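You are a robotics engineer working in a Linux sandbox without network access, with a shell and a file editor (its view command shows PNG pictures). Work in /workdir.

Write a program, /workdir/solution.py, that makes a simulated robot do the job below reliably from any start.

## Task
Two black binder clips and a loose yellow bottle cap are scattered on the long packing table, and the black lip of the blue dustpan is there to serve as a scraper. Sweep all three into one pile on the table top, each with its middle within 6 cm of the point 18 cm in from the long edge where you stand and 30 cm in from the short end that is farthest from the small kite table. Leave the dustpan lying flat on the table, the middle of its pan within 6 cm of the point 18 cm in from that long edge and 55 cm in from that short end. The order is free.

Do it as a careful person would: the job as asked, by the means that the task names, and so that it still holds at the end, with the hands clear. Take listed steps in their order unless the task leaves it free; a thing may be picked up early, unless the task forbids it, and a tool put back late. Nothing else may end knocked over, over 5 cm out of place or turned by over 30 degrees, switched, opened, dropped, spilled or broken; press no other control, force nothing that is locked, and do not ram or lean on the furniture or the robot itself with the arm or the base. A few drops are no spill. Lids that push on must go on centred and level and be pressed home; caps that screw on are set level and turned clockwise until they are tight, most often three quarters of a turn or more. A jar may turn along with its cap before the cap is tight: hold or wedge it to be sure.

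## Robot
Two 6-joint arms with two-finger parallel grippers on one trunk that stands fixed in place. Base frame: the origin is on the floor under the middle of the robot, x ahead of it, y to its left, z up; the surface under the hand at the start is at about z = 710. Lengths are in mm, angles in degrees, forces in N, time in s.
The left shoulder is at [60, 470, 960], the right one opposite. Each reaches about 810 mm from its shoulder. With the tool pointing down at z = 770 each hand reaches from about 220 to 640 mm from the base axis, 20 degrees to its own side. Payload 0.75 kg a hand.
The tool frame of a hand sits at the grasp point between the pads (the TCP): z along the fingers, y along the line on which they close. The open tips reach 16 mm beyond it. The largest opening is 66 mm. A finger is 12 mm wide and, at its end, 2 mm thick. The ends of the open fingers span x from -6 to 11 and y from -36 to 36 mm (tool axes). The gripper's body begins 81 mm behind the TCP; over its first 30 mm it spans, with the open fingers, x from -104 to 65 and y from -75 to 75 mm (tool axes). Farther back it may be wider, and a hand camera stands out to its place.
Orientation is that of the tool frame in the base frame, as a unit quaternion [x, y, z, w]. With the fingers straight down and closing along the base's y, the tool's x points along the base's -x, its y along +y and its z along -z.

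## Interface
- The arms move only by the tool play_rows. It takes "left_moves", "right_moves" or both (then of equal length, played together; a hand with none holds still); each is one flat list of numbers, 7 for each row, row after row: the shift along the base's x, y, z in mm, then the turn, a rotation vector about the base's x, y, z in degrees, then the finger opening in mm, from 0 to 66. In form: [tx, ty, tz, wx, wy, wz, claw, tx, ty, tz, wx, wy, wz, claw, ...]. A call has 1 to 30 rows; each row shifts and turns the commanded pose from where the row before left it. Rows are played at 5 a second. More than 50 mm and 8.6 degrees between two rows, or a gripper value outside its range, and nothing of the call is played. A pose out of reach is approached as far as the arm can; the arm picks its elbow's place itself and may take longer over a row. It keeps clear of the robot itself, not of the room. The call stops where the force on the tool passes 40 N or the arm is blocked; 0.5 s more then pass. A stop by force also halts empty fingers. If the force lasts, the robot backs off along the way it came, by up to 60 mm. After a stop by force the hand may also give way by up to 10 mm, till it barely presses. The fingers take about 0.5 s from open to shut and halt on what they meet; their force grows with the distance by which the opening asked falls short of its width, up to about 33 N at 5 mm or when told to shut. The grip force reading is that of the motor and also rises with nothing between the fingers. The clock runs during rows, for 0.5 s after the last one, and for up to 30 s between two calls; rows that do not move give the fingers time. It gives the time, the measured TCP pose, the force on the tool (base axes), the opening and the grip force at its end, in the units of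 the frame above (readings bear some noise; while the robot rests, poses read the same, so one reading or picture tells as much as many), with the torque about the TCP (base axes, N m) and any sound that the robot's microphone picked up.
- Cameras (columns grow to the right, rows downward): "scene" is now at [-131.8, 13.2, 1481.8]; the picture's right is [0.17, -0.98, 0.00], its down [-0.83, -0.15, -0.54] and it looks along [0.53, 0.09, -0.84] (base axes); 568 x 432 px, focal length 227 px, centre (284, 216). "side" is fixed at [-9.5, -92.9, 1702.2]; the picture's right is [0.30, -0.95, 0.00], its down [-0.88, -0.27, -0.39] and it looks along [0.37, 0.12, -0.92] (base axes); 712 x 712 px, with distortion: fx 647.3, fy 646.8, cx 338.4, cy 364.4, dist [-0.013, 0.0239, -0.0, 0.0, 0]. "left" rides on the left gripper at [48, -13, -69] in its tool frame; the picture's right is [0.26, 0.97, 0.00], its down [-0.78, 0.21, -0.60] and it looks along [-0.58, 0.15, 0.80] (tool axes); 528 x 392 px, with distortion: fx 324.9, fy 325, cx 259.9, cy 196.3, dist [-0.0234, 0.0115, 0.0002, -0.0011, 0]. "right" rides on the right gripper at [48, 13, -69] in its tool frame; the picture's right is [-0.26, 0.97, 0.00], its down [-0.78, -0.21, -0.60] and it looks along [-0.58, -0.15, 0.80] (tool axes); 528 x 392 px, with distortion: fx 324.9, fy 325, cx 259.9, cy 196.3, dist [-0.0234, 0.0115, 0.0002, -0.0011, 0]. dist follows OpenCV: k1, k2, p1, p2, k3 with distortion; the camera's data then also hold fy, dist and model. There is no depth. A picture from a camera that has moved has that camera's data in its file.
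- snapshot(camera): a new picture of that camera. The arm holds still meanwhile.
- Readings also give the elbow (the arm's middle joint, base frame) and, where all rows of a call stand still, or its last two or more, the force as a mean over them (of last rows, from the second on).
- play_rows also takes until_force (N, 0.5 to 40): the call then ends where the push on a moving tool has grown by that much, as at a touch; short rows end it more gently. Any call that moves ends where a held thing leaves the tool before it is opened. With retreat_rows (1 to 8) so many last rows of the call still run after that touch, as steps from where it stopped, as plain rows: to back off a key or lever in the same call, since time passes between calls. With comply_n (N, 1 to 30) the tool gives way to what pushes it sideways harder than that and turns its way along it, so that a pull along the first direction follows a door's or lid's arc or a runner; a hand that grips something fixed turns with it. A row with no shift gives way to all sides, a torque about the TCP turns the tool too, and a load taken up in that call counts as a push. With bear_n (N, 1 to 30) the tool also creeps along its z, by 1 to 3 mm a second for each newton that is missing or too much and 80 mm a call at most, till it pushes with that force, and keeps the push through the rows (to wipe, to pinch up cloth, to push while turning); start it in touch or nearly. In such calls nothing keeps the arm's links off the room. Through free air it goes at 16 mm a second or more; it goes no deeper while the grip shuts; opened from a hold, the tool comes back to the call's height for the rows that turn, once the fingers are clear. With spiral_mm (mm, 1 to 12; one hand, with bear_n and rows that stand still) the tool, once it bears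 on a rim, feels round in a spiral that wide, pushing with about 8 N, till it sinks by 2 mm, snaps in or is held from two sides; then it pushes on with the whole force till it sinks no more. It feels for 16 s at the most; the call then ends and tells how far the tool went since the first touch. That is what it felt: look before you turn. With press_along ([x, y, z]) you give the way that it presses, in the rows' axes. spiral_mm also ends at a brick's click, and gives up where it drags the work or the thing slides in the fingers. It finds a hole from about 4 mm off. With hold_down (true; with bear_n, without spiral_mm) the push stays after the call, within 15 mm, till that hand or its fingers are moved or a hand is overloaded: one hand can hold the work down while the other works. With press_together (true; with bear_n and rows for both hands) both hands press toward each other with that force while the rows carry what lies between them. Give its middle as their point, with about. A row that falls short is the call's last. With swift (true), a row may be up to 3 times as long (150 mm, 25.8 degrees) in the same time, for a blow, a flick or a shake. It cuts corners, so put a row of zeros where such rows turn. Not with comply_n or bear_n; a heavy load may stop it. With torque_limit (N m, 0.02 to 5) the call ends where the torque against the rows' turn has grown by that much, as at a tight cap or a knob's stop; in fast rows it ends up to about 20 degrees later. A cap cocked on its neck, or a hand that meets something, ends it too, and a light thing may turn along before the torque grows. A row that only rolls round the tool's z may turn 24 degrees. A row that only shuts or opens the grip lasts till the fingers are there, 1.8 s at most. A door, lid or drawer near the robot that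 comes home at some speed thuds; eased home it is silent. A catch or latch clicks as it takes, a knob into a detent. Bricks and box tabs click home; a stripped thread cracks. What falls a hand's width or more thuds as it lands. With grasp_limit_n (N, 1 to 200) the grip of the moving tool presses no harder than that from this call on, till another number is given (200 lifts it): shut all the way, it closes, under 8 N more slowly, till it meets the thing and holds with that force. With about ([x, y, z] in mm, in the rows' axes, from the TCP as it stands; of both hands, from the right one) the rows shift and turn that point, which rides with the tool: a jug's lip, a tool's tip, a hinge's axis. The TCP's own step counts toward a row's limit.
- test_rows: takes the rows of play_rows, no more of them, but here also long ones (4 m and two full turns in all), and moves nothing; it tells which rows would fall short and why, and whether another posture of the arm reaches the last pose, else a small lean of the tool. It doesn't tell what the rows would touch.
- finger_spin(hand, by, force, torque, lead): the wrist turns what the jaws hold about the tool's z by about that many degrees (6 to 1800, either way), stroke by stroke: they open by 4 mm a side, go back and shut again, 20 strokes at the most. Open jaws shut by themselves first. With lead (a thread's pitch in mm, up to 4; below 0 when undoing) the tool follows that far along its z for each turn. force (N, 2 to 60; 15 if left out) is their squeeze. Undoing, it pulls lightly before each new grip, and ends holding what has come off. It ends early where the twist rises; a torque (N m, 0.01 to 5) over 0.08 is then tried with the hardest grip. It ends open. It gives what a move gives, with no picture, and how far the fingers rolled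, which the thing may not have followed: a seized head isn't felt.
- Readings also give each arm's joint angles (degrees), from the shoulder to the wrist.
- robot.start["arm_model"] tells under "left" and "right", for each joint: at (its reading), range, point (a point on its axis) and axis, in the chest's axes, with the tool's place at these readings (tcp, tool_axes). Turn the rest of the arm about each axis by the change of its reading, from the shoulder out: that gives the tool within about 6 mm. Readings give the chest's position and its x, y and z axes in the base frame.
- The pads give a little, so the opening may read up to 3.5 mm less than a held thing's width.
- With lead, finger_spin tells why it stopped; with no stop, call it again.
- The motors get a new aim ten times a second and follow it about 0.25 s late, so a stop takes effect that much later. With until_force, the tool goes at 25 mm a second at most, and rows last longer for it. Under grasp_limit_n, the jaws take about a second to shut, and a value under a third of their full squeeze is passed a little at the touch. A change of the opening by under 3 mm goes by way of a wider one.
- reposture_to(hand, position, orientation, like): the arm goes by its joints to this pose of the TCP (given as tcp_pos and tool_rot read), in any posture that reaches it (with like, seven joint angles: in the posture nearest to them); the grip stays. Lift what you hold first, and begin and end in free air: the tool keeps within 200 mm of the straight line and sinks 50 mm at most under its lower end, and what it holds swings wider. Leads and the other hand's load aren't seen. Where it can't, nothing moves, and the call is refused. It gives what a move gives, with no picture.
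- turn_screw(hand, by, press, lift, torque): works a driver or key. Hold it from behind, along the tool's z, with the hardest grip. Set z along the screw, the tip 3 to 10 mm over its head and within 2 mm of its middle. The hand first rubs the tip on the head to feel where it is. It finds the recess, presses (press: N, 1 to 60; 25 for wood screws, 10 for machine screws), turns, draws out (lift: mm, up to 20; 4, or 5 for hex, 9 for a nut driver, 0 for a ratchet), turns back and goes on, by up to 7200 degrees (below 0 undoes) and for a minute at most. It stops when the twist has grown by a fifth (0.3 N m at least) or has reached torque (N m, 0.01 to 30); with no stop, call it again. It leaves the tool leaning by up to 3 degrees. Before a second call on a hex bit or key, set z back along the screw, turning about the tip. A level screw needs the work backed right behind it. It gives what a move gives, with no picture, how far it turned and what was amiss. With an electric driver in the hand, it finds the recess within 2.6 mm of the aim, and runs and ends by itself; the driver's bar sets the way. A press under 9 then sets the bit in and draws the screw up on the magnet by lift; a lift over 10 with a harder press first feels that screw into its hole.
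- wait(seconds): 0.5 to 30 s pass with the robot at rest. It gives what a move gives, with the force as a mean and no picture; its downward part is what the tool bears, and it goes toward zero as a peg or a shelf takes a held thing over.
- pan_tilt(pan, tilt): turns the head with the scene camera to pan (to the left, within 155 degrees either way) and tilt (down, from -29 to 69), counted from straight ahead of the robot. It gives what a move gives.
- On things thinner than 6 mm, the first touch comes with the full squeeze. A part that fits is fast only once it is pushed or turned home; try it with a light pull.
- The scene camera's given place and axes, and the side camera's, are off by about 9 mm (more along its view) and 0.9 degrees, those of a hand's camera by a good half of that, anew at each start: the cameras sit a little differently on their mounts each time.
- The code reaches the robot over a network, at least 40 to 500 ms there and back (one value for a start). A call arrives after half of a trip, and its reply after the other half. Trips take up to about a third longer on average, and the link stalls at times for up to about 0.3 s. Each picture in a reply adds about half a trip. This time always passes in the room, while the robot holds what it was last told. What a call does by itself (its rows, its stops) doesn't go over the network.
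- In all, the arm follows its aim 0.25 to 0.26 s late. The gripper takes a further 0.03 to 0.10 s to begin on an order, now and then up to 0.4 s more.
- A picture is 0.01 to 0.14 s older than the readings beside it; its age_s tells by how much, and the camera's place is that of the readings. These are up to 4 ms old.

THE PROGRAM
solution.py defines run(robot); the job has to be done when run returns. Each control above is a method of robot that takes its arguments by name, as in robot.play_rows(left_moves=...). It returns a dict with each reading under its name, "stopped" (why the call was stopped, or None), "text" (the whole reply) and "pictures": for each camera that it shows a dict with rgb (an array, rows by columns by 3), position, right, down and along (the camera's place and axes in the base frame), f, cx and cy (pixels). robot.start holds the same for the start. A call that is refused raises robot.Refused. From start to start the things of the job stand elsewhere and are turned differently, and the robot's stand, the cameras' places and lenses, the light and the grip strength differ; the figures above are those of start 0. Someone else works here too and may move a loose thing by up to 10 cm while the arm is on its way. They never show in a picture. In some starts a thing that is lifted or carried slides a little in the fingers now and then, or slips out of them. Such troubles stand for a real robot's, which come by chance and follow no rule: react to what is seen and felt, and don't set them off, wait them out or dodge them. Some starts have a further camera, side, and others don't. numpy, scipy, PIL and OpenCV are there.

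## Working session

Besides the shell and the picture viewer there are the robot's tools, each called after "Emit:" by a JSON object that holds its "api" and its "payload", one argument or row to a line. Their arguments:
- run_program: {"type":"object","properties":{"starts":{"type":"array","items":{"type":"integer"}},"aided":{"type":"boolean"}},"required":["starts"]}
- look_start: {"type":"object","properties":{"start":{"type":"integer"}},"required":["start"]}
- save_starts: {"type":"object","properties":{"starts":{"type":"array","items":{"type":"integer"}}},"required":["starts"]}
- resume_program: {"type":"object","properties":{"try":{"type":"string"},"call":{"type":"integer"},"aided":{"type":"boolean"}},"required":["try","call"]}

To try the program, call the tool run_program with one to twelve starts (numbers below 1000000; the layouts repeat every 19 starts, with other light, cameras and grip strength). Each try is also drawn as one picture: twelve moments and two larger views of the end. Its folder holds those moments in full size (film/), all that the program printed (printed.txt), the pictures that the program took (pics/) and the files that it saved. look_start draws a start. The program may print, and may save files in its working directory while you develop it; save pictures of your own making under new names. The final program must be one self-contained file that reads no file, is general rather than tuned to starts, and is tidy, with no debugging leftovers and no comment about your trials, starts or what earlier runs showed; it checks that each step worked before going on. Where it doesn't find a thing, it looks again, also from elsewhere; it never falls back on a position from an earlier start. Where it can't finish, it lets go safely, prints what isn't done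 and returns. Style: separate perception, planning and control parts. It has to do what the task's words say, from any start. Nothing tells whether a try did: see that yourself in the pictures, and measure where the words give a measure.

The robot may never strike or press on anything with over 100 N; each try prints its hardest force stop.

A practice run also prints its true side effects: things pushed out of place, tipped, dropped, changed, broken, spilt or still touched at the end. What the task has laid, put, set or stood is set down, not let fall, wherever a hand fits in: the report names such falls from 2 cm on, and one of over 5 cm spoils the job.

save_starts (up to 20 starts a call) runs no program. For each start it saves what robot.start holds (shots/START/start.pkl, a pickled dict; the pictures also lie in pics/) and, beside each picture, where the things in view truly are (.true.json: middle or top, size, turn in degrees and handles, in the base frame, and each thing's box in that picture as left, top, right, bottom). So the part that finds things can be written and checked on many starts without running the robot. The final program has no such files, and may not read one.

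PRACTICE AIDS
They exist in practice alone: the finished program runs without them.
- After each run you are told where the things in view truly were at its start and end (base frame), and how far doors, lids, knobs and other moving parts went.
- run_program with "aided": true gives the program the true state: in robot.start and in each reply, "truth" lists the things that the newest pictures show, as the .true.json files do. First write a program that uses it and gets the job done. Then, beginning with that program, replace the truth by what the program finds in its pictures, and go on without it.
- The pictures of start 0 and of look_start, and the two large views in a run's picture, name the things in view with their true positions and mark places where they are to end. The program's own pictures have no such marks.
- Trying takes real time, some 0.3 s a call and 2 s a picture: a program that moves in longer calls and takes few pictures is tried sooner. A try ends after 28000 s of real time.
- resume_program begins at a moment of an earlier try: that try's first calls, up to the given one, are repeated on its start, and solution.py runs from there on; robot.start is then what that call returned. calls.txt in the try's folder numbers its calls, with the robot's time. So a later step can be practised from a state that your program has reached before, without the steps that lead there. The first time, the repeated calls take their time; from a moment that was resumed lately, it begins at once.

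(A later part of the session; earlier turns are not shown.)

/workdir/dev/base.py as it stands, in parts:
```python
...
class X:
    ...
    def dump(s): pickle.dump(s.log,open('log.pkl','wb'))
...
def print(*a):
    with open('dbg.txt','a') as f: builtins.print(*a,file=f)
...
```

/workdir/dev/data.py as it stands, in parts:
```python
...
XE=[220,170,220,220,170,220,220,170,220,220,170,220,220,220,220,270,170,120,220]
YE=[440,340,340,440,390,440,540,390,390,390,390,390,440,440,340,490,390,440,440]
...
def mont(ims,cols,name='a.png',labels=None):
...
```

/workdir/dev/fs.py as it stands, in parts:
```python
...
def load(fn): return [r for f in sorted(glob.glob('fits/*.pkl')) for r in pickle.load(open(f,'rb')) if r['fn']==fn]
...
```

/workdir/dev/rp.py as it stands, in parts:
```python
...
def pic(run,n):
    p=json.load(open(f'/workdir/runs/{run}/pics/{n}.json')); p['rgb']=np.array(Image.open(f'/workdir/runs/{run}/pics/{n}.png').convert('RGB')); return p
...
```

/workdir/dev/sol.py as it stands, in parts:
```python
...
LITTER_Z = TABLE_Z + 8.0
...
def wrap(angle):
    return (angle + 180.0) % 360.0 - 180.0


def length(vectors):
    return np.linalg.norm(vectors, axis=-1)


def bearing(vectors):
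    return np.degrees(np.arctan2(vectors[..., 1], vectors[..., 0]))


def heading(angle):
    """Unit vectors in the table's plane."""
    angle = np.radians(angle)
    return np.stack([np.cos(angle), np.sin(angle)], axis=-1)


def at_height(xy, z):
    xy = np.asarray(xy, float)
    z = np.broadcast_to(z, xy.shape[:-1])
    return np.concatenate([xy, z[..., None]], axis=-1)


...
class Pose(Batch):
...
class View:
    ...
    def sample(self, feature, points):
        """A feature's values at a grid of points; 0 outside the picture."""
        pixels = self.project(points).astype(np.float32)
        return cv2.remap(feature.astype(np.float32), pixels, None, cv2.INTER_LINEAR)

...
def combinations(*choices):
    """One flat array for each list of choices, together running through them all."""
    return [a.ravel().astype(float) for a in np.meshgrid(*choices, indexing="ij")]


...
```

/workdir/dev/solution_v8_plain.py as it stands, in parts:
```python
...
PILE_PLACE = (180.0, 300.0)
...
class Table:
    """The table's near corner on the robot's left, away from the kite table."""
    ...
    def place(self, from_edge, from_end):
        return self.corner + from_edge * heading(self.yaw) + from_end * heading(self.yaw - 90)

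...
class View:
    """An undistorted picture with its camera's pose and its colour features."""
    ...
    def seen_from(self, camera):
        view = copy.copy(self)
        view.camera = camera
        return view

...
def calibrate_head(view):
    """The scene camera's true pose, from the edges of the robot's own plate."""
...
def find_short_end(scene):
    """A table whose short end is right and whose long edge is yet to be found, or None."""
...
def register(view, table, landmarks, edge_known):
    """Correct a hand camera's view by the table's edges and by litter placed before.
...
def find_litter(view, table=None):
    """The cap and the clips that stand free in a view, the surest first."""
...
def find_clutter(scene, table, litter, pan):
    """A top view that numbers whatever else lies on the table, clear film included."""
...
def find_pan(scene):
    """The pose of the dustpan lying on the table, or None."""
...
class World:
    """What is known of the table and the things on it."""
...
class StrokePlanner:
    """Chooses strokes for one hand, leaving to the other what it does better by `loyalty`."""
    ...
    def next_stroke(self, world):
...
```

View /workdir/pics/a.png

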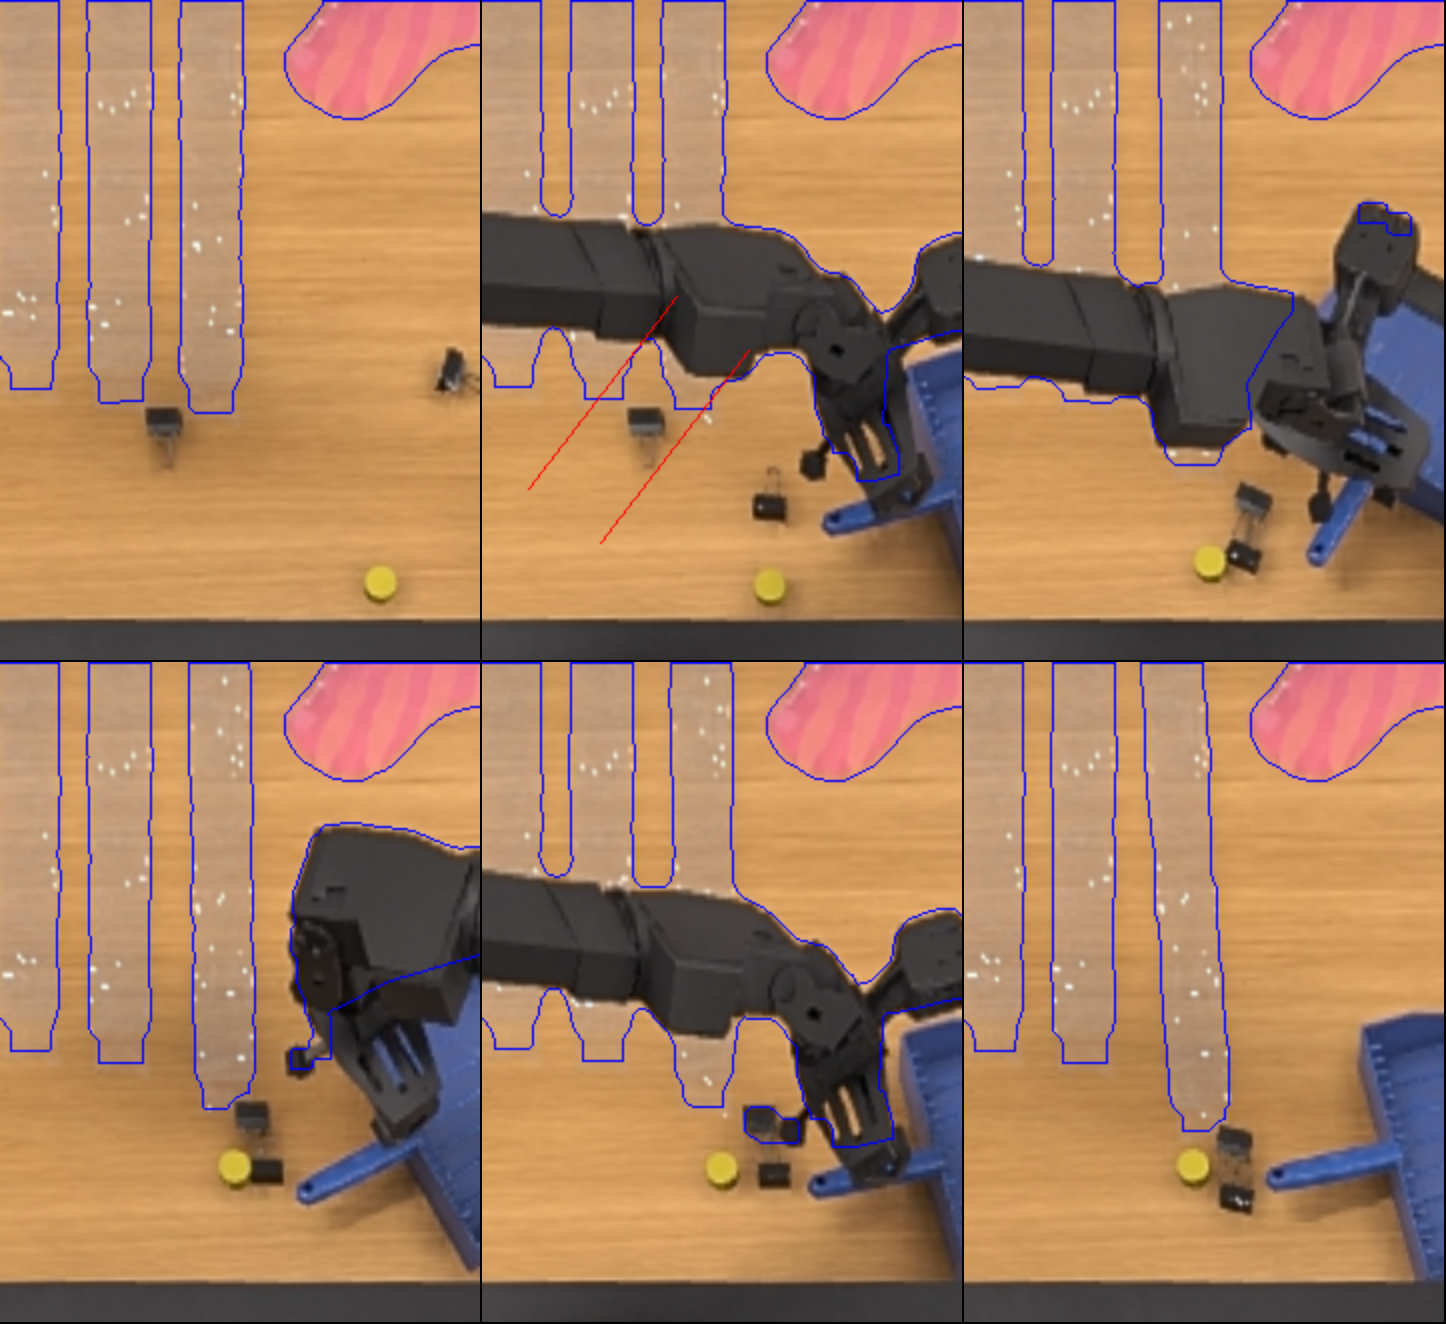

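```bash
cd /workdir/dev && cat > t1.py <<'E'
from rp import *
run='030_start950004'
mont([cv2.resize(pic(run,n+'_scene')['rgb'][0:220,100:400],None,fx=2,fy=2) for n in ('072','083','085','087','095','097')],3,'b.png')
v=View(pic(run,'005_scene')); cam=calibrate_head(v); v=v.seen_from(cam); tb=find_short_end(v); T=register(View(pic(run,'006_left')),tb,find_litter(v,tb),False)[1]
v=View(pic(run,'063_scene')).seen_from(cam); L=find_litter(v,T); pan=find_pan(v); C=find_clutter(v,T,L,pan)
W=World(T,C,find_litter(View(pic(run,'085_scene')).seen_from(cam),T))
for hinge in (20,26,30,34,38,42,46,50,54):
    s=StrokePlanner('left',hinge,60,[]).next_stroke(W); print(hinge,s and [np.round(x).tolist() for x in vars(s).values()])
E
python3 t1.py; grep -h "SWEEP\|hinge" ../runs/026_start380004/dbg.txt ../runs/024_start190004/dbg.txt ../runs/023_start9504/dbg.txt | cut -c1-200 | head -60
```

```text
20 [[461.0, 242.0], -120.0, -120.0, 155.0, 0.0, 47.0, 0.0, -3.0]
26 [[461.0, 242.0], -120.0, -120.0, 155.0, 0.0, 47.0, 0.0, -3.0]
30 [[461.0, 242.0], -120.0, -120.0, 155.0, 0.0, 47.0, 0.0, -3.0]
34 [[461.0, 242.0], -120.0, -120.0, 155.0, 0.0, 47.0, 0.0, -3.0]
38 [[461.0, 242.0], -120.0, -120.0, 155.0, 0.0, 47.0, 0.0, -3.0]
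42 [[461.0, 242.0], -120.0, -120.0, 155.0, 0.0, 47.0, 0.0, -3.0]
46 [[461.0, 242.0], -120.0, -120.0, 155.0, 0.0, 47.0, 0.0, -3.0]
50 [[461.0, 242.0], -120.0, -120.0, 155.0, 0.0, 47.0, 0.0, -3.0]
54 [[461.0, 242.0], -120.0, -120.0, 155.0, 0.0, 47.0, 0.0, -3.0]
 16  29.1   hold (-4.3,-4.9,-0.7) (-1.9,-0.0,-1.4) hinge 42.1
 16  29.1 SWEEP right push (462,-196)->(313,8) yaw 137 pitch 47 skew 11 bank 0 score 156 exp (265,-13) (352,69) (431,194)
 18  33.3   hold (-1.6,3.9,-1.6) (2.1,-1.9,-0.9) hinge 43.2
 25  45.2   hold (2.5,3.4,1.6) (0.5,-0.4,-1.1) hinge 39.6
 28  58.4   hold (1.6,-5.9,5.1) (0.0,-1.6,1.0) hinge 38.9
 45  91.4   hold (-3.5,-6.8,-0.7) (-0.0,-1.6,0.2) hinge 42.4
 45  91.4 SWEEP left drag (292,-97)->(359,12) yaw -121 pitch 31 skew 0 bank 0 score 145 exp (330,78) (368,81) (431,193)
 47  95.0   hold (-0.2,1.1,-1.6) (0.1,0.2,-1.3) hinge 41.4
 54 106.5   hold (-0.3,2.8,0.7) (-0.2,-0.3,0.5) hinge 34.4
 56 108.8   hold (-1.4,-1.8,-0.1) (-0.0,-0.2,-0.3) hinge 35.7
 56 108.8 SWEEP left push (499,227)->(479,138) yaw -113 pitch 47 skew -11 bank 5 score -73 exp (333,76) (368,81) (419,150)
 58 112.8   hold (-6.8,1.9,3.1) (-0.6,-1.6,-1.1) hinge 33.0
 65 122.5   hold (3.7,-1.2,-1.6) (0.6,1.2,-0.7) hinge 26.9
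 65 122.5 SWEEP left drag (485,187)->(436,71) yaw 45 pitch 39 skew -21 bank 5 score 56 exp (333,76) (367,81) (379,98)
 68 133.3   hold (-3.0,0.9,3.3) (-0.7,-0.5,1.6) hinge 42.8
 75 143.9   hold (3.6,-7.9,-7.9) (0.7,0.8,0.4) hinge 31.5
 77 145.9   hold (3.1,1.5,-6.2) (-0.3,-0.4,-0.3) hinge 31.3
 77 145.9 SWEEP left push (478,174)->(433,64) yaw -133 pitch 47 skew -21 bank 5 score 35 exp (334,76) (378,98) (367,82)
 79 154.5   hold (-6.1,2.9,10.1) (-0.5,-0.7,-1.7) hinge 27.4
 86 164.8   hold (-1.1,-1.6,1.9) (1.4,1.5,0.7) hinge 22.3
 88 171.3   hold (-0.8,-4.9,-0.4) (-0.2,0.6,1.4) hinge 31.8
 16  29.9   hold (-11.6,-7.8,7.2) (-1.5,-0.0,-2.2) hinge 35.4
 16  29.9 SWEEP right push (460,-196)->(314,9) yaw 136 pitch 47 skew 11 bank 0 score 158 exp (265,-12) (353,69) (434,194)
 18  34.0   hold (-2.5,7.8,2.3) (1.7,-1.6,-1.7) hinge 37.2
 25  46.9   hold (7.1,1.8,-1.5) (1.3,-1.2,-2.0) hinge 29.3
 28  62.9   hold (3.1,-6.3,3.2) (0.0,-3.6,1.6) hinge 32.7
 45  96.8   hold (-4.6,-6.4,5.2) (0.1,-2.0,0.1) hinge 41.0
 45  96.8 SWEEP left drag (263,-73)->(338,30) yaw -125 pitch 39 skew 0 bank 0 score 148 exp (331,80) (362,85) (434,194)
 47 100.7   hold (-1.3,-2.3,-2.6) (0.2,0.2,-1.1) hinge 39.8
 54 112.6   hold (0.6,1.8,-1.6) (0.2,0.2,0.3) hinge 39.3
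 56 115.1   hold (0.1,0.1,-1.2) (0.0,0.2,0.0) hinge 40.0
 56 115.1 SWEEP left push (501,209)->(438,60) yaw -134 pitch 47 skew -21 bank 5 score -103 exp (334,80) (364,86) (381,98)
 58 119.3   hold (-9.3,-0.2,6.2) (-1.2,-1.4,-0.5) hinge 39.0
 65 130.8   hold (3.9,-0.1,-1.0) (0.8,0.9,0.7) hinge 31.4
 67 134.9   hold (-1.0,-5.4,3.0) (-0.1,0.4,0.7) hinge 42.4
 16  28.0   hold (-7.5,-8.4,4.6) (-1.3,-0.0,-2.6) hinge 36.9
 16  28.0 SWEEP right push (464,-198)->(314,8) yaw 136 pitch 47 skew 11 bank 0 score 161 exp (265,-13) (353,69) (434,192)
 18  31.7   hold (-5.3,11.0,5.3) (2.3,-2.1,-0.5) hinge 38.6
 25  43.6   hold (5.4,3.4,-1.6) (1.2,-1.1,-0.7) hinge 36.7
 28  56.8   hold (4.3,-7.3,5.3) (0.0,-0.1,1.1) hinge 32.0
 58 109.2   hold (-5.4,-5.3,0.5) (-0.0,-2.1,0.2) hinge 42.2
 58 109.2 SWEEP left drag (290,-97)->(359,11) yaw -122 pitch 31 skew 0 bank 0 score 138 exp (331,78) (363,82) (433,193)
 60 112.6   hold (0.2,-0.2,-0.1) (0.2,0.3,-1.2) hinge 40.9
 67 123.1   hold (-0.0,1.1,0.4) (0.2,0.4,0.2) hinge 40.0
 69 125.3   hold (-0.7,0.6,-1.8) (-0.0,-0.6,0.2) hinge 40.5
 69 125.3 SWEEP left push (501,225)->(480,136) yaw -114 pitch 47 skew -11 bank 5 score -74 exp (334,76) (363,81) (420,149)
 71 129.2   hold (-5.2,1.1,3.5) (-0.6,-1.8,-1.6) hinge 37.8
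 78 138.5   hold (2.3,0.2,-4.5) (0.4,0.9,0.2) hinge 34.3
 78 138.5 SWEEP left drag (487,181)->(436,69) yaw 44 pitch 39 skew -21 bank 5 score 55 exp (333,76) (380,97) (363,81)
 80 146.3   hold (-5.4,-5.9,4.0) (1.3,1.5,2.2) hinge 50.4
 87 156.5   hold (-2.1,-1.3,1.1) (0.1,0.0,-0.5) hinge 45.6
 89 158.3   hold (-3.9,-0.9,5.9) (1.5,1.4,1.6) hinge 49.5
 91 163.8   hold (6.8,4.1,0.1) (0.0,-0.2,-0.8) hinge 41.2
```

```bash
cd /workdir/dev && sed -i "s/063_scene/060_scene/" t1.py && python3 t1.py
```

```text
20 [[485.0, 245.0], -84.0, -95.0, 197.0, 0.0, 39.0, 6.0, -109.0]
26 [[485.0, 245.0], -84.0, -95.0, 197.0, 0.0, 39.0, 6.0, -106.0]
30 [[485.0, 245.0], -84.0, -95.0, 197.0, 0.0, 39.0, 6.0, -106.0]
34 [[485.0, 245.0], -84.0, -95.0, 197.0, 0.0, 39.0, 6.0, -106.0]
38 [[485.0, 245.0], -84.0, -95.0, 197.0, 0.0, 39.0, 6.0, -106.0]
42 [[485.0, 245.0], -84.0, -95.0, 197.0, 0.0, 47.0, 6.0, -105.0]
46 [[485.0, 245.0], -84.0, -95.0, 197.0, 0.0, 47.0, 6.0, -105.0]
50 [[485.0, 245.0], -84.0, -95.0, 197.0, 0.0, 47.0, 6.0, -105.0]
54 [[485.0, 245.0], -84.0, -95.0, 197.0, 0.0, 47.0, 6.0, -105.0]
```

View /workdir/pics/b.png

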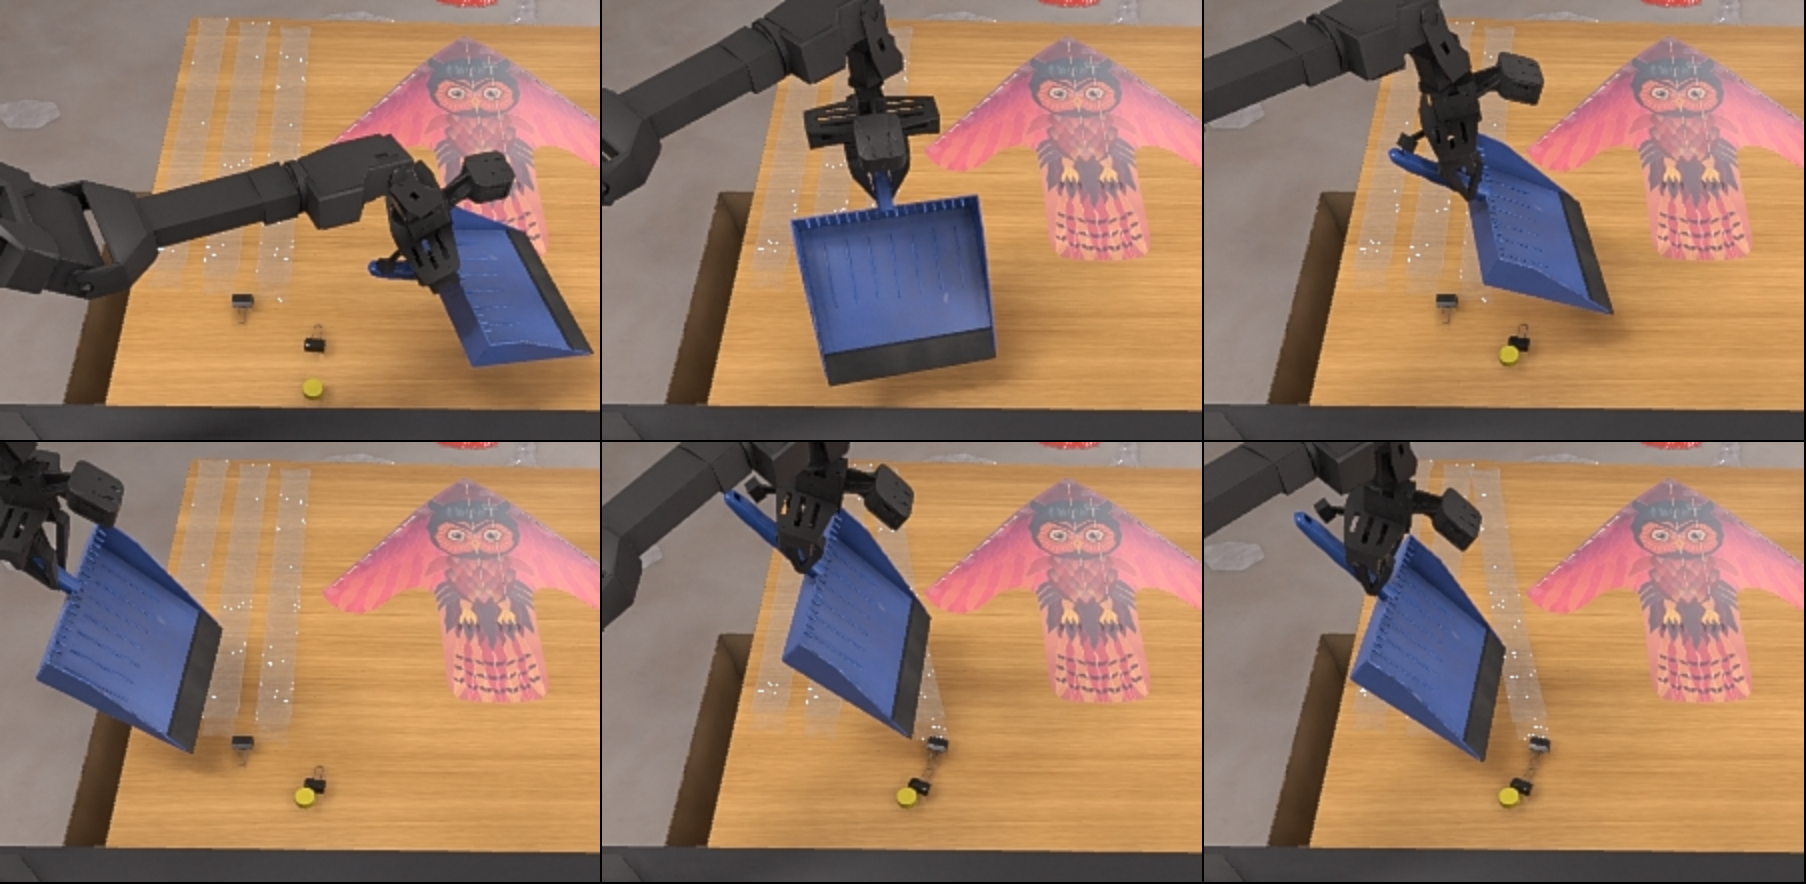

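```bash
cd /workdir/dev && cat > wd.py <<'E'
from sol import *
from data import mont
import pickle
S=pickle.load(open('wires.pkl','rb')); print(len(S),np.percentile([length(s['xy']-s['true']) for s in S],[0,5,50,95,100]))
ims=[]
for s in S[3::len(S)//20][:20]:
    v=View(s['pic']).seen_from(Pose(*s['cam'])); g=at_height(s['xy']+np.moveaxis(np.indices((150,150)),0,-1)*-1.+75,LITTER_Z)
    im=np.dstack([v.sample(s['pic']['rgb'][...,i],g) for i in range(3)]).astype(np.uint8).copy()
    e=65*(s['true']-s['xy'])/length(s['true']-s['xy']); cv2.circle(im,tuple(((75-e)[::-1]).astype(int).tolist()),3,(0,255,0),-1)
    ims+=[im,((v.sample(v.warmth,g)-.6)*500).clip(0,255),((v.sample(v.chroma,g)-.6)*500).clip(0,255)]
mont(ims,12)
print([round(wrap(bearing(s['true']-s['xy'])-s['yaw'])) for s in S[:40]])
E
python3 wd.py
```

```text
306 [ 9.53573048 12.24886823 15.23551279 18.54617718 22.52832769]
[91, 90, 88, 89, 75, 93, 100, 81, 76, 104, 108, 94, 78, 84, 90, 91, 93, 81, 85, 122, 87, 83, 82, 86, 87, 83, 84, 82, 96, 99, 76, 98, 81, 88, 88, 102, 92, 95, 89, 80]
```

View /workdir/pics/a.png

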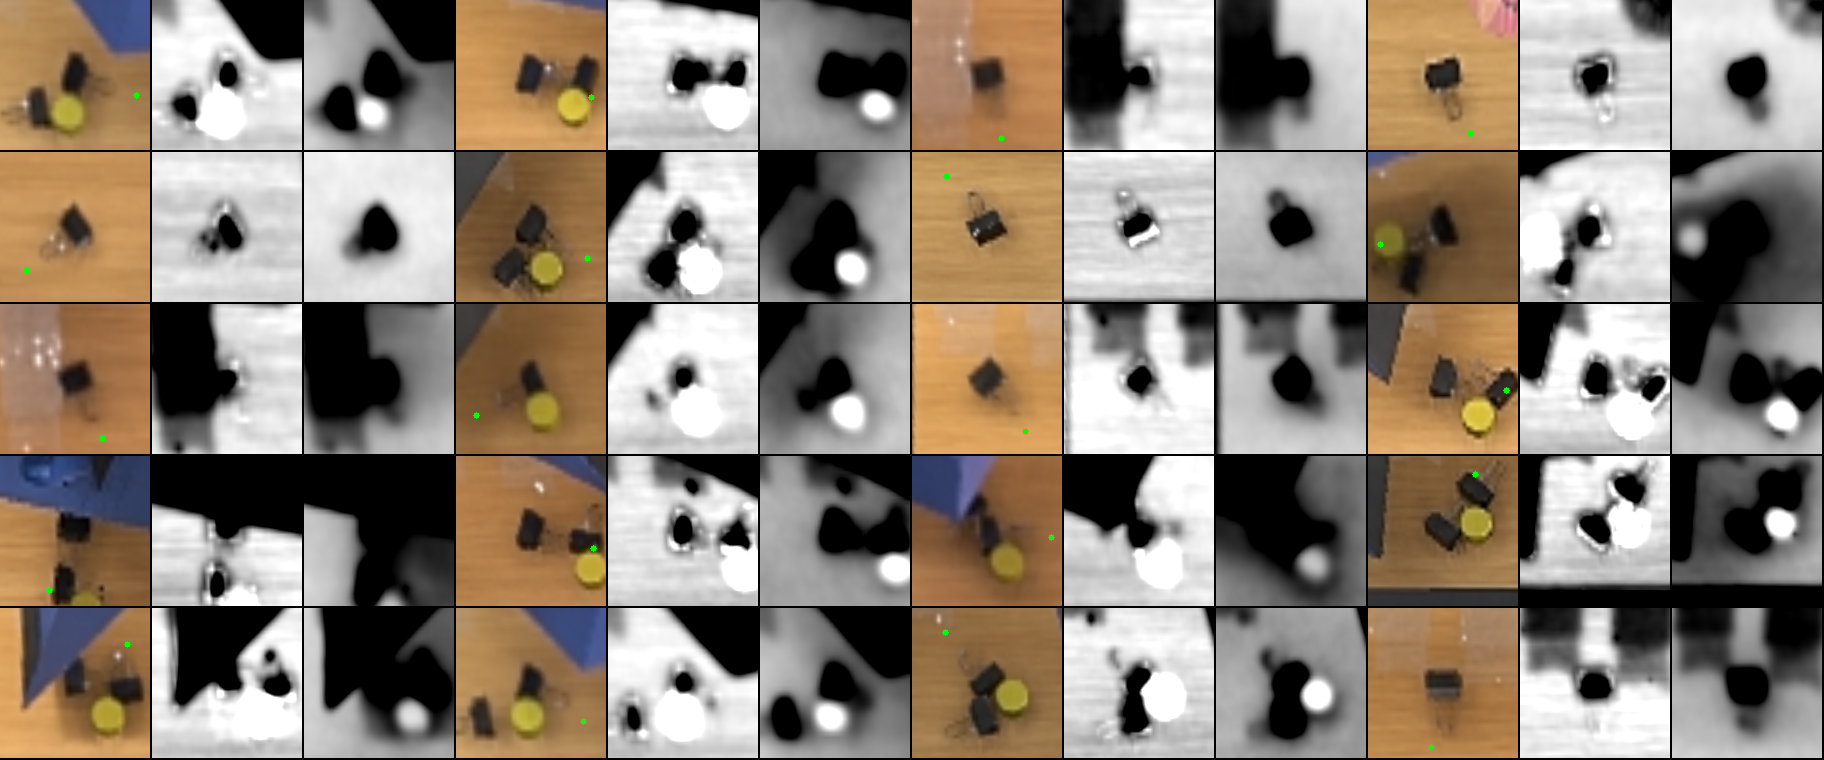

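```bash
cd /workdir/dev && cat > wd2.py <<'E'
from sol import *
import pickle
from data import XE,YE
S=pickle.load(open('wires.pkl','rb'))
A=np.arange(0,360,15)
def feats(v):
    l=np.log(v.light+0.05).astype(np.float32)
    return dict(med=np.abs(l-cv2.medianBlur(l,5)), hat=ndimage.grey_closing(l,5)-l, both=ndimage.grey_closing(l,5)-ndimage.grey_opening(l,5),
      both3=ndimage.grey_closing(l,3)-ndimage.grey_opening(l,3), lap=np.abs(l-cv2.GaussianBlur(l,(0,0),1.)), grad=ndimage.morphological_gradient(l,3), hat9=ndimage.grey_closing(l,9)-l)
R={}
for s in S:
    v=View(s['pic']).seen_from(Pose(*s['cam']))
    for k,f in feats(v).items():
        for r0,r1 in ((22,44),(28,44),(25,38)):
            r,w=combinations(np.arange(r0,r1+1,2),(-6,-3,0,3,6)); a=s['yaw']+90+A
            P=s['xy']+r[:,None]*heading(a)[:,None]+w[:,None]*heading(a+90)[:,None]
            R.setdefault((k,r0,r1),[]).append(v.sample(f,at_height(P,LITTER_Z)).mean(1))
for k,x in R.items():
    x=np.array(x)
    for name,y in (('abs',x),('rel',x/np.percentile(x,20,axis=1)[:,None])):
        t=y[:,[-1,0,1]].max(1); o=y[:,5:20]; q=np.percentile(t,[0,1,5,50]); print(k,name,q.round(3),'bare share at min,1%,0.8min',[(o<z).mean().round(2) for z in (q[0],q[1],.8*q[0])],np.percentile(o,[10,25,50]).round(3))
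E
python3 wd2.py
```

```text
('med', 22, 44) abs [0.011 0.015 0.021 0.039] bare share at min,1%,0.8min [np.float64(0.4), np.float64(0.58), np.float64(0.25)] [0.006 0.009 0.013]
('med', 22, 44) rel [0.712 1.484 2.081 4.388] bare share at min,1%,0.8min [np.float64(0.07), np.float64(0.53), np.float64(0.03)] [0.767 1.007 1.419]
('med', 28, 44) abs [0.006 0.016 0.02  0.041] bare share at min,1%,0.8min [np.float64(0.24), np.float64(0.77), np.float64(0.14)] [0.005 0.006 0.009]
('med', 28, 44) rel [0.99  1.933 2.82  6.134] bare share at min,1%,0.8min [np.float64(0.22), np.float64(0.71), np.float64(0.1)] [0.787 1.01  1.389]
('med', 25, 38) abs [0.007 0.017 0.02  0.04 ] bare share at min,1%,0.8min [np.float64(0.21), np.float64(0.72), np.float64(0.12)] [0.005 0.008 0.011]
('med', 25, 38) rel [0.826 1.728 2.431 5.212] bare share at min,1%,0.8min [np.float64(0.13), np.float64(0.63), np.float64(0.06)] [0.775 1.01  1.431]
('hat', 22, 44) abs [0.    0.003 0.018 0.061] bare share at min,1%,0.8min [np.float64(0.01), np.float64(0.16), np.float64(0.01)] [0.002 0.005 0.01 ]
('hat', 22, 44) rel [ 1.036  1.348  2.886 12.02 ] bare share at min,1%,0.8min [np.float64(0.23), np.float64(0.33), np.float64(0.16)] [0.565 1.072 2.125]
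('hat', 28, 44) abs [0.    0.002 0.017 0.06 ] bare share at min,1%,0.8min [np.float64(0.03), np.float64(0.22), np.float64(0.03)] [0.001 0.003 0.006]
('hat', 28, 44) rel [ 1.401  2.391  4.605 20.099] bare share at min,1%,0.8min [np.float64(0.34), np.float64(0.52), np.float64(0.27)] [nan nan nan]
('hat', 25, 38) abs [0.    0.002 0.021 0.064] bare share at min,1%,0.8min [np.float64(0.03), np.float64(0.14), np.float64(0.02)] [0.001 0.003 0.008]
('hat', 25, 38) rel [ 1.137  2.244  4.782 18.334] bare share at min,1%,0.8min [np.float64(0.27), np.float64(0.48), np.float64(0.19)] [nan nan nan]
('both', 22, 44) abs [0.007 0.019 0.028 0.084] bare share at min,1%,0.8min [np.float64(0.11), np.float64(0.48), np.float64(0.08)] [0.007 0.012 0.02 ]
('both', 22, 44) rel [0.537 1.448 2.193 6.383] bare share at min,1%,0.8min [np.float64(0.06), np.float64(0.44), np.float64(0.04)] [0.716 1.033 1.597]
('both', 28, 44) abs [0.002 0.008 0.025 0.078] bare share at min,1%,0.8min [np.float64(0.04), np.float64(0.19), np.float64(0.03)] [0.005 0.009 0.017]
('both', 28, 44) rel [0.629 1.432 2.533 7.634] bare share at min,1%,0.8min [np.float64(0.09), np.float64(0.42), np.float64(0.07)] [0.674 1.04  1.639]
('both', 25, 38) abs [0.004 0.015 0.029 0.09 ] bare share at min,1%,0.8min [np.float64(0.1), np.float64(0.44), np.float64(0.08)] [0.004 0.009 0.017]
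('both', 25, 38) rel [0.599 1.908 2.717 8.827] bare share at min,1%,0.8min [np.float64(0.1), np.float64(0.53), np.float64(0.08)] [0.612 1.042 1.772]
('both3', 22, 44) abs [0.002 0.006 0.01  0.036] bare share at min,1%,0.8min [np.float64(0.06), np.float64(0.31), np.float64(0.04)] [0.002 0.005 0.009]
('both3', 22, 44) rel [0.801 1.555 2.136 6.865] bare share at min,1%,0.8min [np.float64(0.15), np.float64(0.46), np.float64(0.1)] [0.645 1.033 1.703]
('both3', 28, 44) abs [0.002 0.004 0.009 0.036] bare share at min,1%,0.8min [np.float64(0.12), np.float64(0.25), np.float64(0.09)] [0.002 0.004 0.008]
('both3', 28, 44) rel [1.131 1.433 2.811 8.26 ] bare share at min,1%,0.8min [np.float64(0.28), np.float64(0.38), np.float64(0.18)] [0.627 1.045 1.793]
('both3', 25, 38) abs [0.    0.005 0.01  0.038] bare share at min,1%,0.8min [np.float64(0.04), np.float64(0.28), np.float64(0.03)] [0.002 0.004 0.008]
('both3', 25, 38) rel [0.787 1.253 2.676 9.052] bare share at min,1%,0.8min [np.float64(0.16), np.float64(0.33), np.float64(0.12)] [0.554 1.045 1.944]
('lap', 22, 44) abs [0.011 0.012 0.015 0.031] bare share at min,1%,0.8min [np.float64(0.17), np.float64(0.23), np.float64(0.1)] [0.009 0.013 0.019]
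('lap', 22, 44) rel [0.514 0.965 1.109 2.307] bare share at min,1%,0.8min [np.float64(0.02), np.float64(0.21), np.float64(0.01)] [0.757 1.011 1.444]
('lap', 28, 44) abs [0.008 0.011 0.013 0.032] bare share at min,1%,0.8min [np.float64(0.4), np.float64(0.59), np.float64(0.25)] [0.005 0.006 0.009]
('lap', 28, 44) rel [0.629 1.304 1.9   4.417] bare share at min,1%,0.8min [np.float64(0.04), np.float64(0.49), np.float64(0.02)] [0.766 0.989 1.324]
('lap', 25, 38) abs [0.01  0.011 0.014 0.031] bare share at min,1%,0.8min [np.float64(0.27), np.float64(0.32), np.float64(0.16)] [0.007 0.009 0.015]
('lap', 25, 38) rel [0.441 1.136 1.343 3.116] bare share at min,1%,0.8min [np.float64(0.01), np.float64(0.35), np.float64(0.0)] [0.734 0.989 1.475]
('grad', 22, 44) abs [0.088 0.111 0.124 0.201] bare share at min,1%,0.8min [np.float64(0.24), np.float64(0.38), np.float64(0.13)] [0.064 0.089 0.136]
('grad', 22, 44) rel [0.695 1.012 1.216 2.147] bare share at min,1%,0.8min [np.float64(0.09), np.float64(0.29), np.float64(0.03)] [0.723 0.968 1.346]
('grad', 28, 44) abs [0.061 0.101 0.115 0.196] bare share at min,1%,0.8min [np.float64(0.4), np.float64(0.7), np.float64(0.24)] [0.038 0.05  0.07 ]
('grad', 28, 44) rel [0.757 1.332 1.844 3.799] bare share at min,1%,0.8min [np.float64(0.08), np.float64(0.54), np.float64(0.02)] [0.8   0.984 1.262]
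('grad', 25, 38) abs [0.094 0.104 0.124 0.202] bare share at min,1%,0.8min [np.float64(0.42), np.float64(0.47), np.float64(0.28)] [0.054 0.071 0.11 ]
('grad', 25, 38) rel [0.744 1.135 1.363 2.651] bare share at min,1%,0.8min [np.float64(0.1), np.float64(0.4), np.float64(0.03)] [0.748 0.965 1.335]
('hat9', 22, 44) abs [0.001 0.015 0.055 0.134] bare share at min,1%,0.8min [np.float64(0.02), np.float64(0.33), np.float64(0.01)] [0.006 0.012 0.023]
('hat9', 22, 44) rel [ 0.821  1.412  3.158 10.739] bare share at min,1%,0.8min [np.float64(0.17), np.float64(0.41), np.float64(0.13)] [0.545 1.006 1.736]
('hat9', 28, 44) abs [0.002 0.011 0.043 0.12 ] bare share at min,1%,0.8min [np.float64(0.08), np.float64(0.43), np.float64(0.06)] [0.002 0.006 0.013]
('hat9', 28, 44) rel [ 1.12   1.628  5.288 18.831] bare share at min,1%,0.8min [np.float64(0.3), np.float64(0.43), np.float64(0.2)] [0.495 1.016 1.965]
('hat9', 25, 38) abs [0.001 0.01  0.056 0.146] bare share at min,1%,0.8min [np.float64(0.02), np.float64(0.3), np.float64(0.02)] [0.003 0.008 0.018]
('hat9', 25, 38) rel [ 0.864  1.867  4.427 15.776] bare share at min,1%,0.8min [np.float64(0.2), np.float64(0.48), np.float64(0.15)] [0.463 1.014 1.947]/workdir/dev/wd2.py:20: RuntimeWarning: divide by zero encountered in divide
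  for name,y in (('abs',x),('rel',x/np.percentile(x,20,axis=1)[:,None])):
/workdir/dev/wd2.py:20: RuntimeWarning: invalid value encountered in divide
  for name,y in (('abs',x),('rel',x/np.percentile(x,20,axis=1)[:,None])):
```

```bash
cd /workdir/dev && cat > wd3.py <<'E'
from rp import *
import pickle,glob,os
from data import XE,YE
if not os.path.exists('wires2.pkl'):
    S=pickle.load(open('wires.pkl','rb'))
    for l in '''760012 407 179 54 437 130 -83
760013 394 160 -31 413 121 160
760014 406 67 72 417 36 60
760015 472 213 -94 454 180 48
760016 354 55 175 356 104 68
760017 286 165 119 321 115 -121
760018 369 165 98 404 148 -4
950000 382 169 -13 418 120 155
950001 343 69 18 396 44 -80
950002 365 40 112 424 50 -109
950003 401 151 168 418 122 156
950004 359 93 77 334 84 -103'''.split('\n'):
        s,*x=map(int,l.split()); run=f'030_start{s}'; N=sorted(glob.glob(f'../runs/{run}/pics/*_scene.png')); cam=calibrate_head(View(pic(run,'005_scene')))
        for n in N[-3:]:
          p=pic(run,os.path.basename(n)[:-4]); F=find_litter(View(p).seen_from(cam))
          for t in np.reshape(x,(2,3)):
            for m in F:
                if m.kind=='clip' and length(m.xy+15*heading(t[2]+90)-t[:2])<12: S.append(dict(run=run,pic=p,cam=(cam.pos,cam.rot),xy=m.xy,true=t[:2]*1.,yaw=t[2],others=[(o.kind,o.xy) for o in F if o is not m]))
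    pickle.dump(S,open('wires2.pkl','wb'))
S=pickle.load(open('wires2.pkl','rb'))
A=np.arange(0,360,15)
for s in S:
    k=int(s['run'].split('start')[1])%19; s['pile']=Table(np.array([XE[k],YE[k]]),0.).place(*PILE_PLACE); s['v']=View(s['pic']).seen_from(Pose(*s['cam']))
def ring(s,f,r0,r1,w):
    r,w=combinations(np.arange(r0,r1+1,2),np.linspace(-w,w,5))
    return s['v'].sample(f,at_height(s['xy']+r[:,None]*heading(A)[:,None]+w[:,None]*heading(A+90)[:,None],LITTER_Z))
if __name__=='__main__':
  near=np.array([length(s['xy']-s['pile'])<65 for s in S]); print(len(S),near.sum())
  for k in (5,7):
    for s in S:
        l=np.log(s['v'].light+0.05); s['f']=np.abs(l-ndimage.median_filter(l,k))
    for r0,r1,w in ((28,44,6),(30,44,5),(30,40,6),(32,46,6),(26,42,4)):
        D=np.array([ring(s,s['f'],r0,r1,w).mean(1) for s in S]); Wm=np.array([ring(s,s['v'].warmth,r0,r1,w).mean(1) for s in S])
        for a,b in ((.012,0),(.015,0),(.018,0),(.006,1.2),(.009,1.2),(.006,1.6),(0,2),(0,2.5)):
            P=(D>(a*(1 if k==5 else 1.4)+b*np.percentile(D,20,axis=1)[:,None]))|(Wm<.4); P[~P.any(1)]=True
            miss=np.array([np.abs(wrap(A[p]-s['yaw']-90)).min() for p,s in zip(P,S)])
            gain=np.array([(length(s['xy']-s['pile'])+15-length(s['xy']+15*heading(A[p])-s['pile']).max(), length(s['xy']-s['pile'])+15-length(s['true']-s['pile'])) for p,s in zip(P,S)])[near]
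            g=np.minimum(gain,15); ok=g[:,1]>10
            print(k,r0,r1,w,a,b,'miss>30:',(miss>30).sum(),'near',(miss[near]>30).sum(),'gain',g[ok].mean(0).round(1),(g[ok,0]>9).mean().round(2))
E
python3 wd3.py
```

```text
378 273
5 28 44 6 0.012 0 miss>30: 0 near 0 gain [ 5.2 14.3] 0.27
5 28 44 6 0.015 0 miss>30: 2 near 1 gain [ 7.8 14.3] 0.49
5 28 44 6 0.018 0 miss>30: 2 near 1 gain [ 9.1 14.3] 0.6
5 28 44 6 0.006 1.2 miss>30: 2 near 2 gain [ 7.6 14.3] 0.46
5 28 44 6 0.009 1.2 miss>30: 7 near 5 gain [ 9.3 14.3] 0.6
5 28 44 6 0.006 1.6 miss>30: 6 near 5 gain [ 9.3 14.3] 0.6
5 28 44 6 0 2 miss>30: 2 near 2 gain [ 6.7 14.3] 0.38
5 28 44 6 0 2.5 miss>30: 12 near 11 gain [ 9.1 14.3] 0.58
5 30 44 5 0.012 0 miss>30: 0 near 0 gain [ 5.  14.3] 0.26
5 30 44 5 0.015 0 miss>30: 0 near 0 gain [ 7.6 14.3] 0.48
5 30 44 5 0.018 0 miss>30: 1 near 1 gain [ 9.2 14.3] 0.6
5 30 44 5 0.006 1.2 miss>30: 1 near 1 gain [ 6.9 14.3] 0.41
5 30 44 5 0.009 1.2 miss>30: 2 near 2 gain [ 9.1 14.3] 0.6
5 30 44 5 0.006 1.6 miss>30: 2 near 2 gain [ 9.  14.3] 0.58
5 30 44 5 0 2 miss>30: 1 near 1 gain [ 5.4 14.3] 0.28
5 30 44 5 0 2.5 miss>30: 5 near 5 gain [ 8.3 14.3] 0.52
5 30 40 6 0.012 0 miss>30: 0 near 0 gain [ 5.4 14.3] 0.28
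5 30 40 6 0.015 0 miss>30: 5 near 0 gain [ 7.9 14.3] 0.49
5 30 40 6 0.018 0 miss>30: 4 near 1 gain [ 9.4 14.3] 0.62
5 30 40 6 0.006 1.2 miss>30: 1 near 0 gain [ 7.2 14.3] 0.42
5 30 40 6 0.009 1.2 miss>30: 4 near 2 gain [ 9.3 14.3] 0.6
5 30 40 6 0.006 1.6 miss>30: 8 near 4 gain [ 9.  14.3] 0.57
5 30 40 6 0 2 miss>30: 2 near 1 gain [ 5.8 14.3] 0.32
5 30 40 6 0 2.5 miss>30: 11 near 9 gain [ 8.5 14.3] 0.54
5 32 46 6 0.012 0 miss>30: 0 near 0 gain [ 5.5 14.3] 0.31
5 32 46 6 0.015 0 miss>30: 2 near 2 gain [ 7.7 14.3] 0.47
5 32 46 6 0.018 0 miss>30: 2 near 2 gain [ 9.5 14.3] 0.63
5 32 46 6 0.006 1.2 miss>30: 1 near 1 gain [ 7.2 14.3] 0.44
5 32 46 6 0.009 1.2 miss>30: 4 near 4 gain [ 9.3 14.3] 0.61
5 32 46 6 0.006 1.6 miss>30: 5 near 5 gain [ 8.8 14.3] 0.57
5 32 46 6 0 2 miss>30: 2 near 2 gain [ 6.  14.3] 0.34
5 32 46 6 0 2.5 miss>30: 11 near 11 gain [ 8.5 14.3] 0.53
5 26 42 4 0.012 0 miss>30: 0 near 0 gain [ 3.3 14.3] 0.16
5 26 42 4 0.015 0 miss>30: 0 near 0 gain [ 6.2 14.3] 0.36
5 26 42 4 0.018 0 miss>30: 3 near 2 gain [ 8.3 14.3] 0.55
5 26 42 4 0.006 1.2 miss>30: 3 near 2 gain [ 6.  14.3] 0.36
5 26 42 4 0.009 1.2 miss>30: 4 near 3 gain [ 8.6 14.3] 0.55
5 26 42 4 0.006 1.6 miss>30: 4 near 3 gain [ 8.4 14.3] 0.54
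5 26 42 4 0 2 miss>30: 3 near 2 gain [ 5.7 14.3] 0.32
5 26 42 4 0 2.5 miss>30: 4 near 3 gain [ 7.9 14.3] 0.5
7 28 44 6 0.012 0 miss>30: 0 near 0 gain [ 5.9 14.3] 0.33
7 28 44 6 0.015 0 miss>30: 0 near 0 gain [ 8.4 14.3] 0.52
7 28 44 6 0.018 0 miss>30: 0 near 0 gain [ 9.7 14.3] 0.64
7 28 44 6 0.006 1.2 miss>30: 1 near 1 gain [ 8.  14.3] 0.48
7 28 44 6 0.009 1.2 miss>30: 1 near 1 gain [ 9.6 14.3] 0.63
7 28 44 6 0.006 1.6 miss>30: 2 near 2 gain [ 9.5 14.3] 0.62
7 28 44 6 0 2 miss>30: 2 near 2 gain [ 7.1 14.3] 0.42
7 28 44 6 0 2.5 miss>30: 3 near 3 gain [ 8.8 14.3] 0.55
7 30 44 5 0.012 0 miss>30: 0 near 0 gain [ 6.2 14.3] 0.36
7 30 44 5 0.015 0 miss>30: 0 near 0 gain [ 8.3 14.3] 0.51
7 30 44 5 0.018 0 miss>30: 0 near 0 gain [ 9.6 14.3] 0.63
7 30 44 5 0.006 1.2 miss>30: 1 near 1 gain [ 7.8 14.3] 0.48
7 30 44 5 0.009 1.2 miss>30: 1 near 1 gain [ 9.2 14.3] 0.6
7 30 44 5 0.006 1.6 miss>30: 1 near 1 gain [ 9.  14.3] 0.59
7 30 44 5 0 2 miss>30: 1 near 1 gain [ 6.6 14.3] 0.36
7 30 44 5 0 2.5 miss>30: 4 near 4 gain [ 8.6 14.3] 0.57
7 30 40 6 0.012 0 miss>30: 0 near 0 gain [ 6.5 14.3] 0.38
7 30 40 6 0.015 0 miss>30: 0 near 0 gain [ 8.3 14.3] 0.5
7 30 40 6 0.018 0 miss>30: 0 near 0 gain [ 9.7 14.3] 0.62
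7 30 40 6 0.006 1.2 miss>30: 0 near 0 gain [ 7.8 14.3] 0.46
7 30 40 6 0.009 1.2 miss>30: 1 near 1 gain [ 9.4 14.3] 0.6
7 30 40 6 0.006 1.6 miss>30: 1 near 1 gain [ 9.2 14.3] 0.56
7 30 40 6 0 2 miss>30: 1 near 1 gain [ 6.4 14.3] 0.34
7 30 40 6 0 2.5 miss>30: 2 near 2 gain [ 8.6 14.3] 0.53
7 32 46 6 0.012 0 miss>30: 0 near 0 gain [ 6.4 14.3] 0.36
7 32 46 6 0.015 0 miss>30: 1 near 1 gain [ 8.1 14.3] 0.5
7 32 46 6 0.018 0 miss>30: 3 near 3 gain [10.  14.3] 0.68
7 32 46 6 0.006 1.2 miss>30: 1 near 1 gain [ 7.8 14.3] 0.48
7 32 46 6 0.009 1.2 miss>30: 2 near 2 gain [ 9.4 14.3] 0.62
7 32 46 6 0.006 1.6 miss>30: 1 near 1 gain [ 9.1 14.3] 0.6
7 32 46 6 0 2 miss>30: 1 near 1 gain [ 6.6 14.3] 0.38
7 32 46 6 0 2.5 miss>30: 4 near 4 gain [ 8.5 14.3] 0.55
7 26 42 4 0.012 0 miss>30: 0 near 0 gain [ 3.9 14.3] 0.19
7 26 42 4 0.015 0 miss>30: 0 near 0 gain [ 7.  14.3] 0.41
7 26 42 4 0.018 0 miss>30: 0 near 0 gain [ 8.5 14.3] 0.54
7 26 42 4 0.006 1.2 miss>30: 1 near 1 gain [ 6.7 14.3] 0.39
7 26 42 4 0.009 1.2 miss>30: 1 near 1 gain [ 8.7 14.3] 0.55
7 26 42 4 0.006 1.6 miss>30: 2 near 2 gain [ 8.2 14.3] 0.5
7 26 42 4 0 2 miss>30: 1 near 1 gain [ 5.9 14.3] 0.32
7 26 42 4 0 2.5 miss>30: 3 near 3 gain [ 7.9 14.3] 0.47
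```

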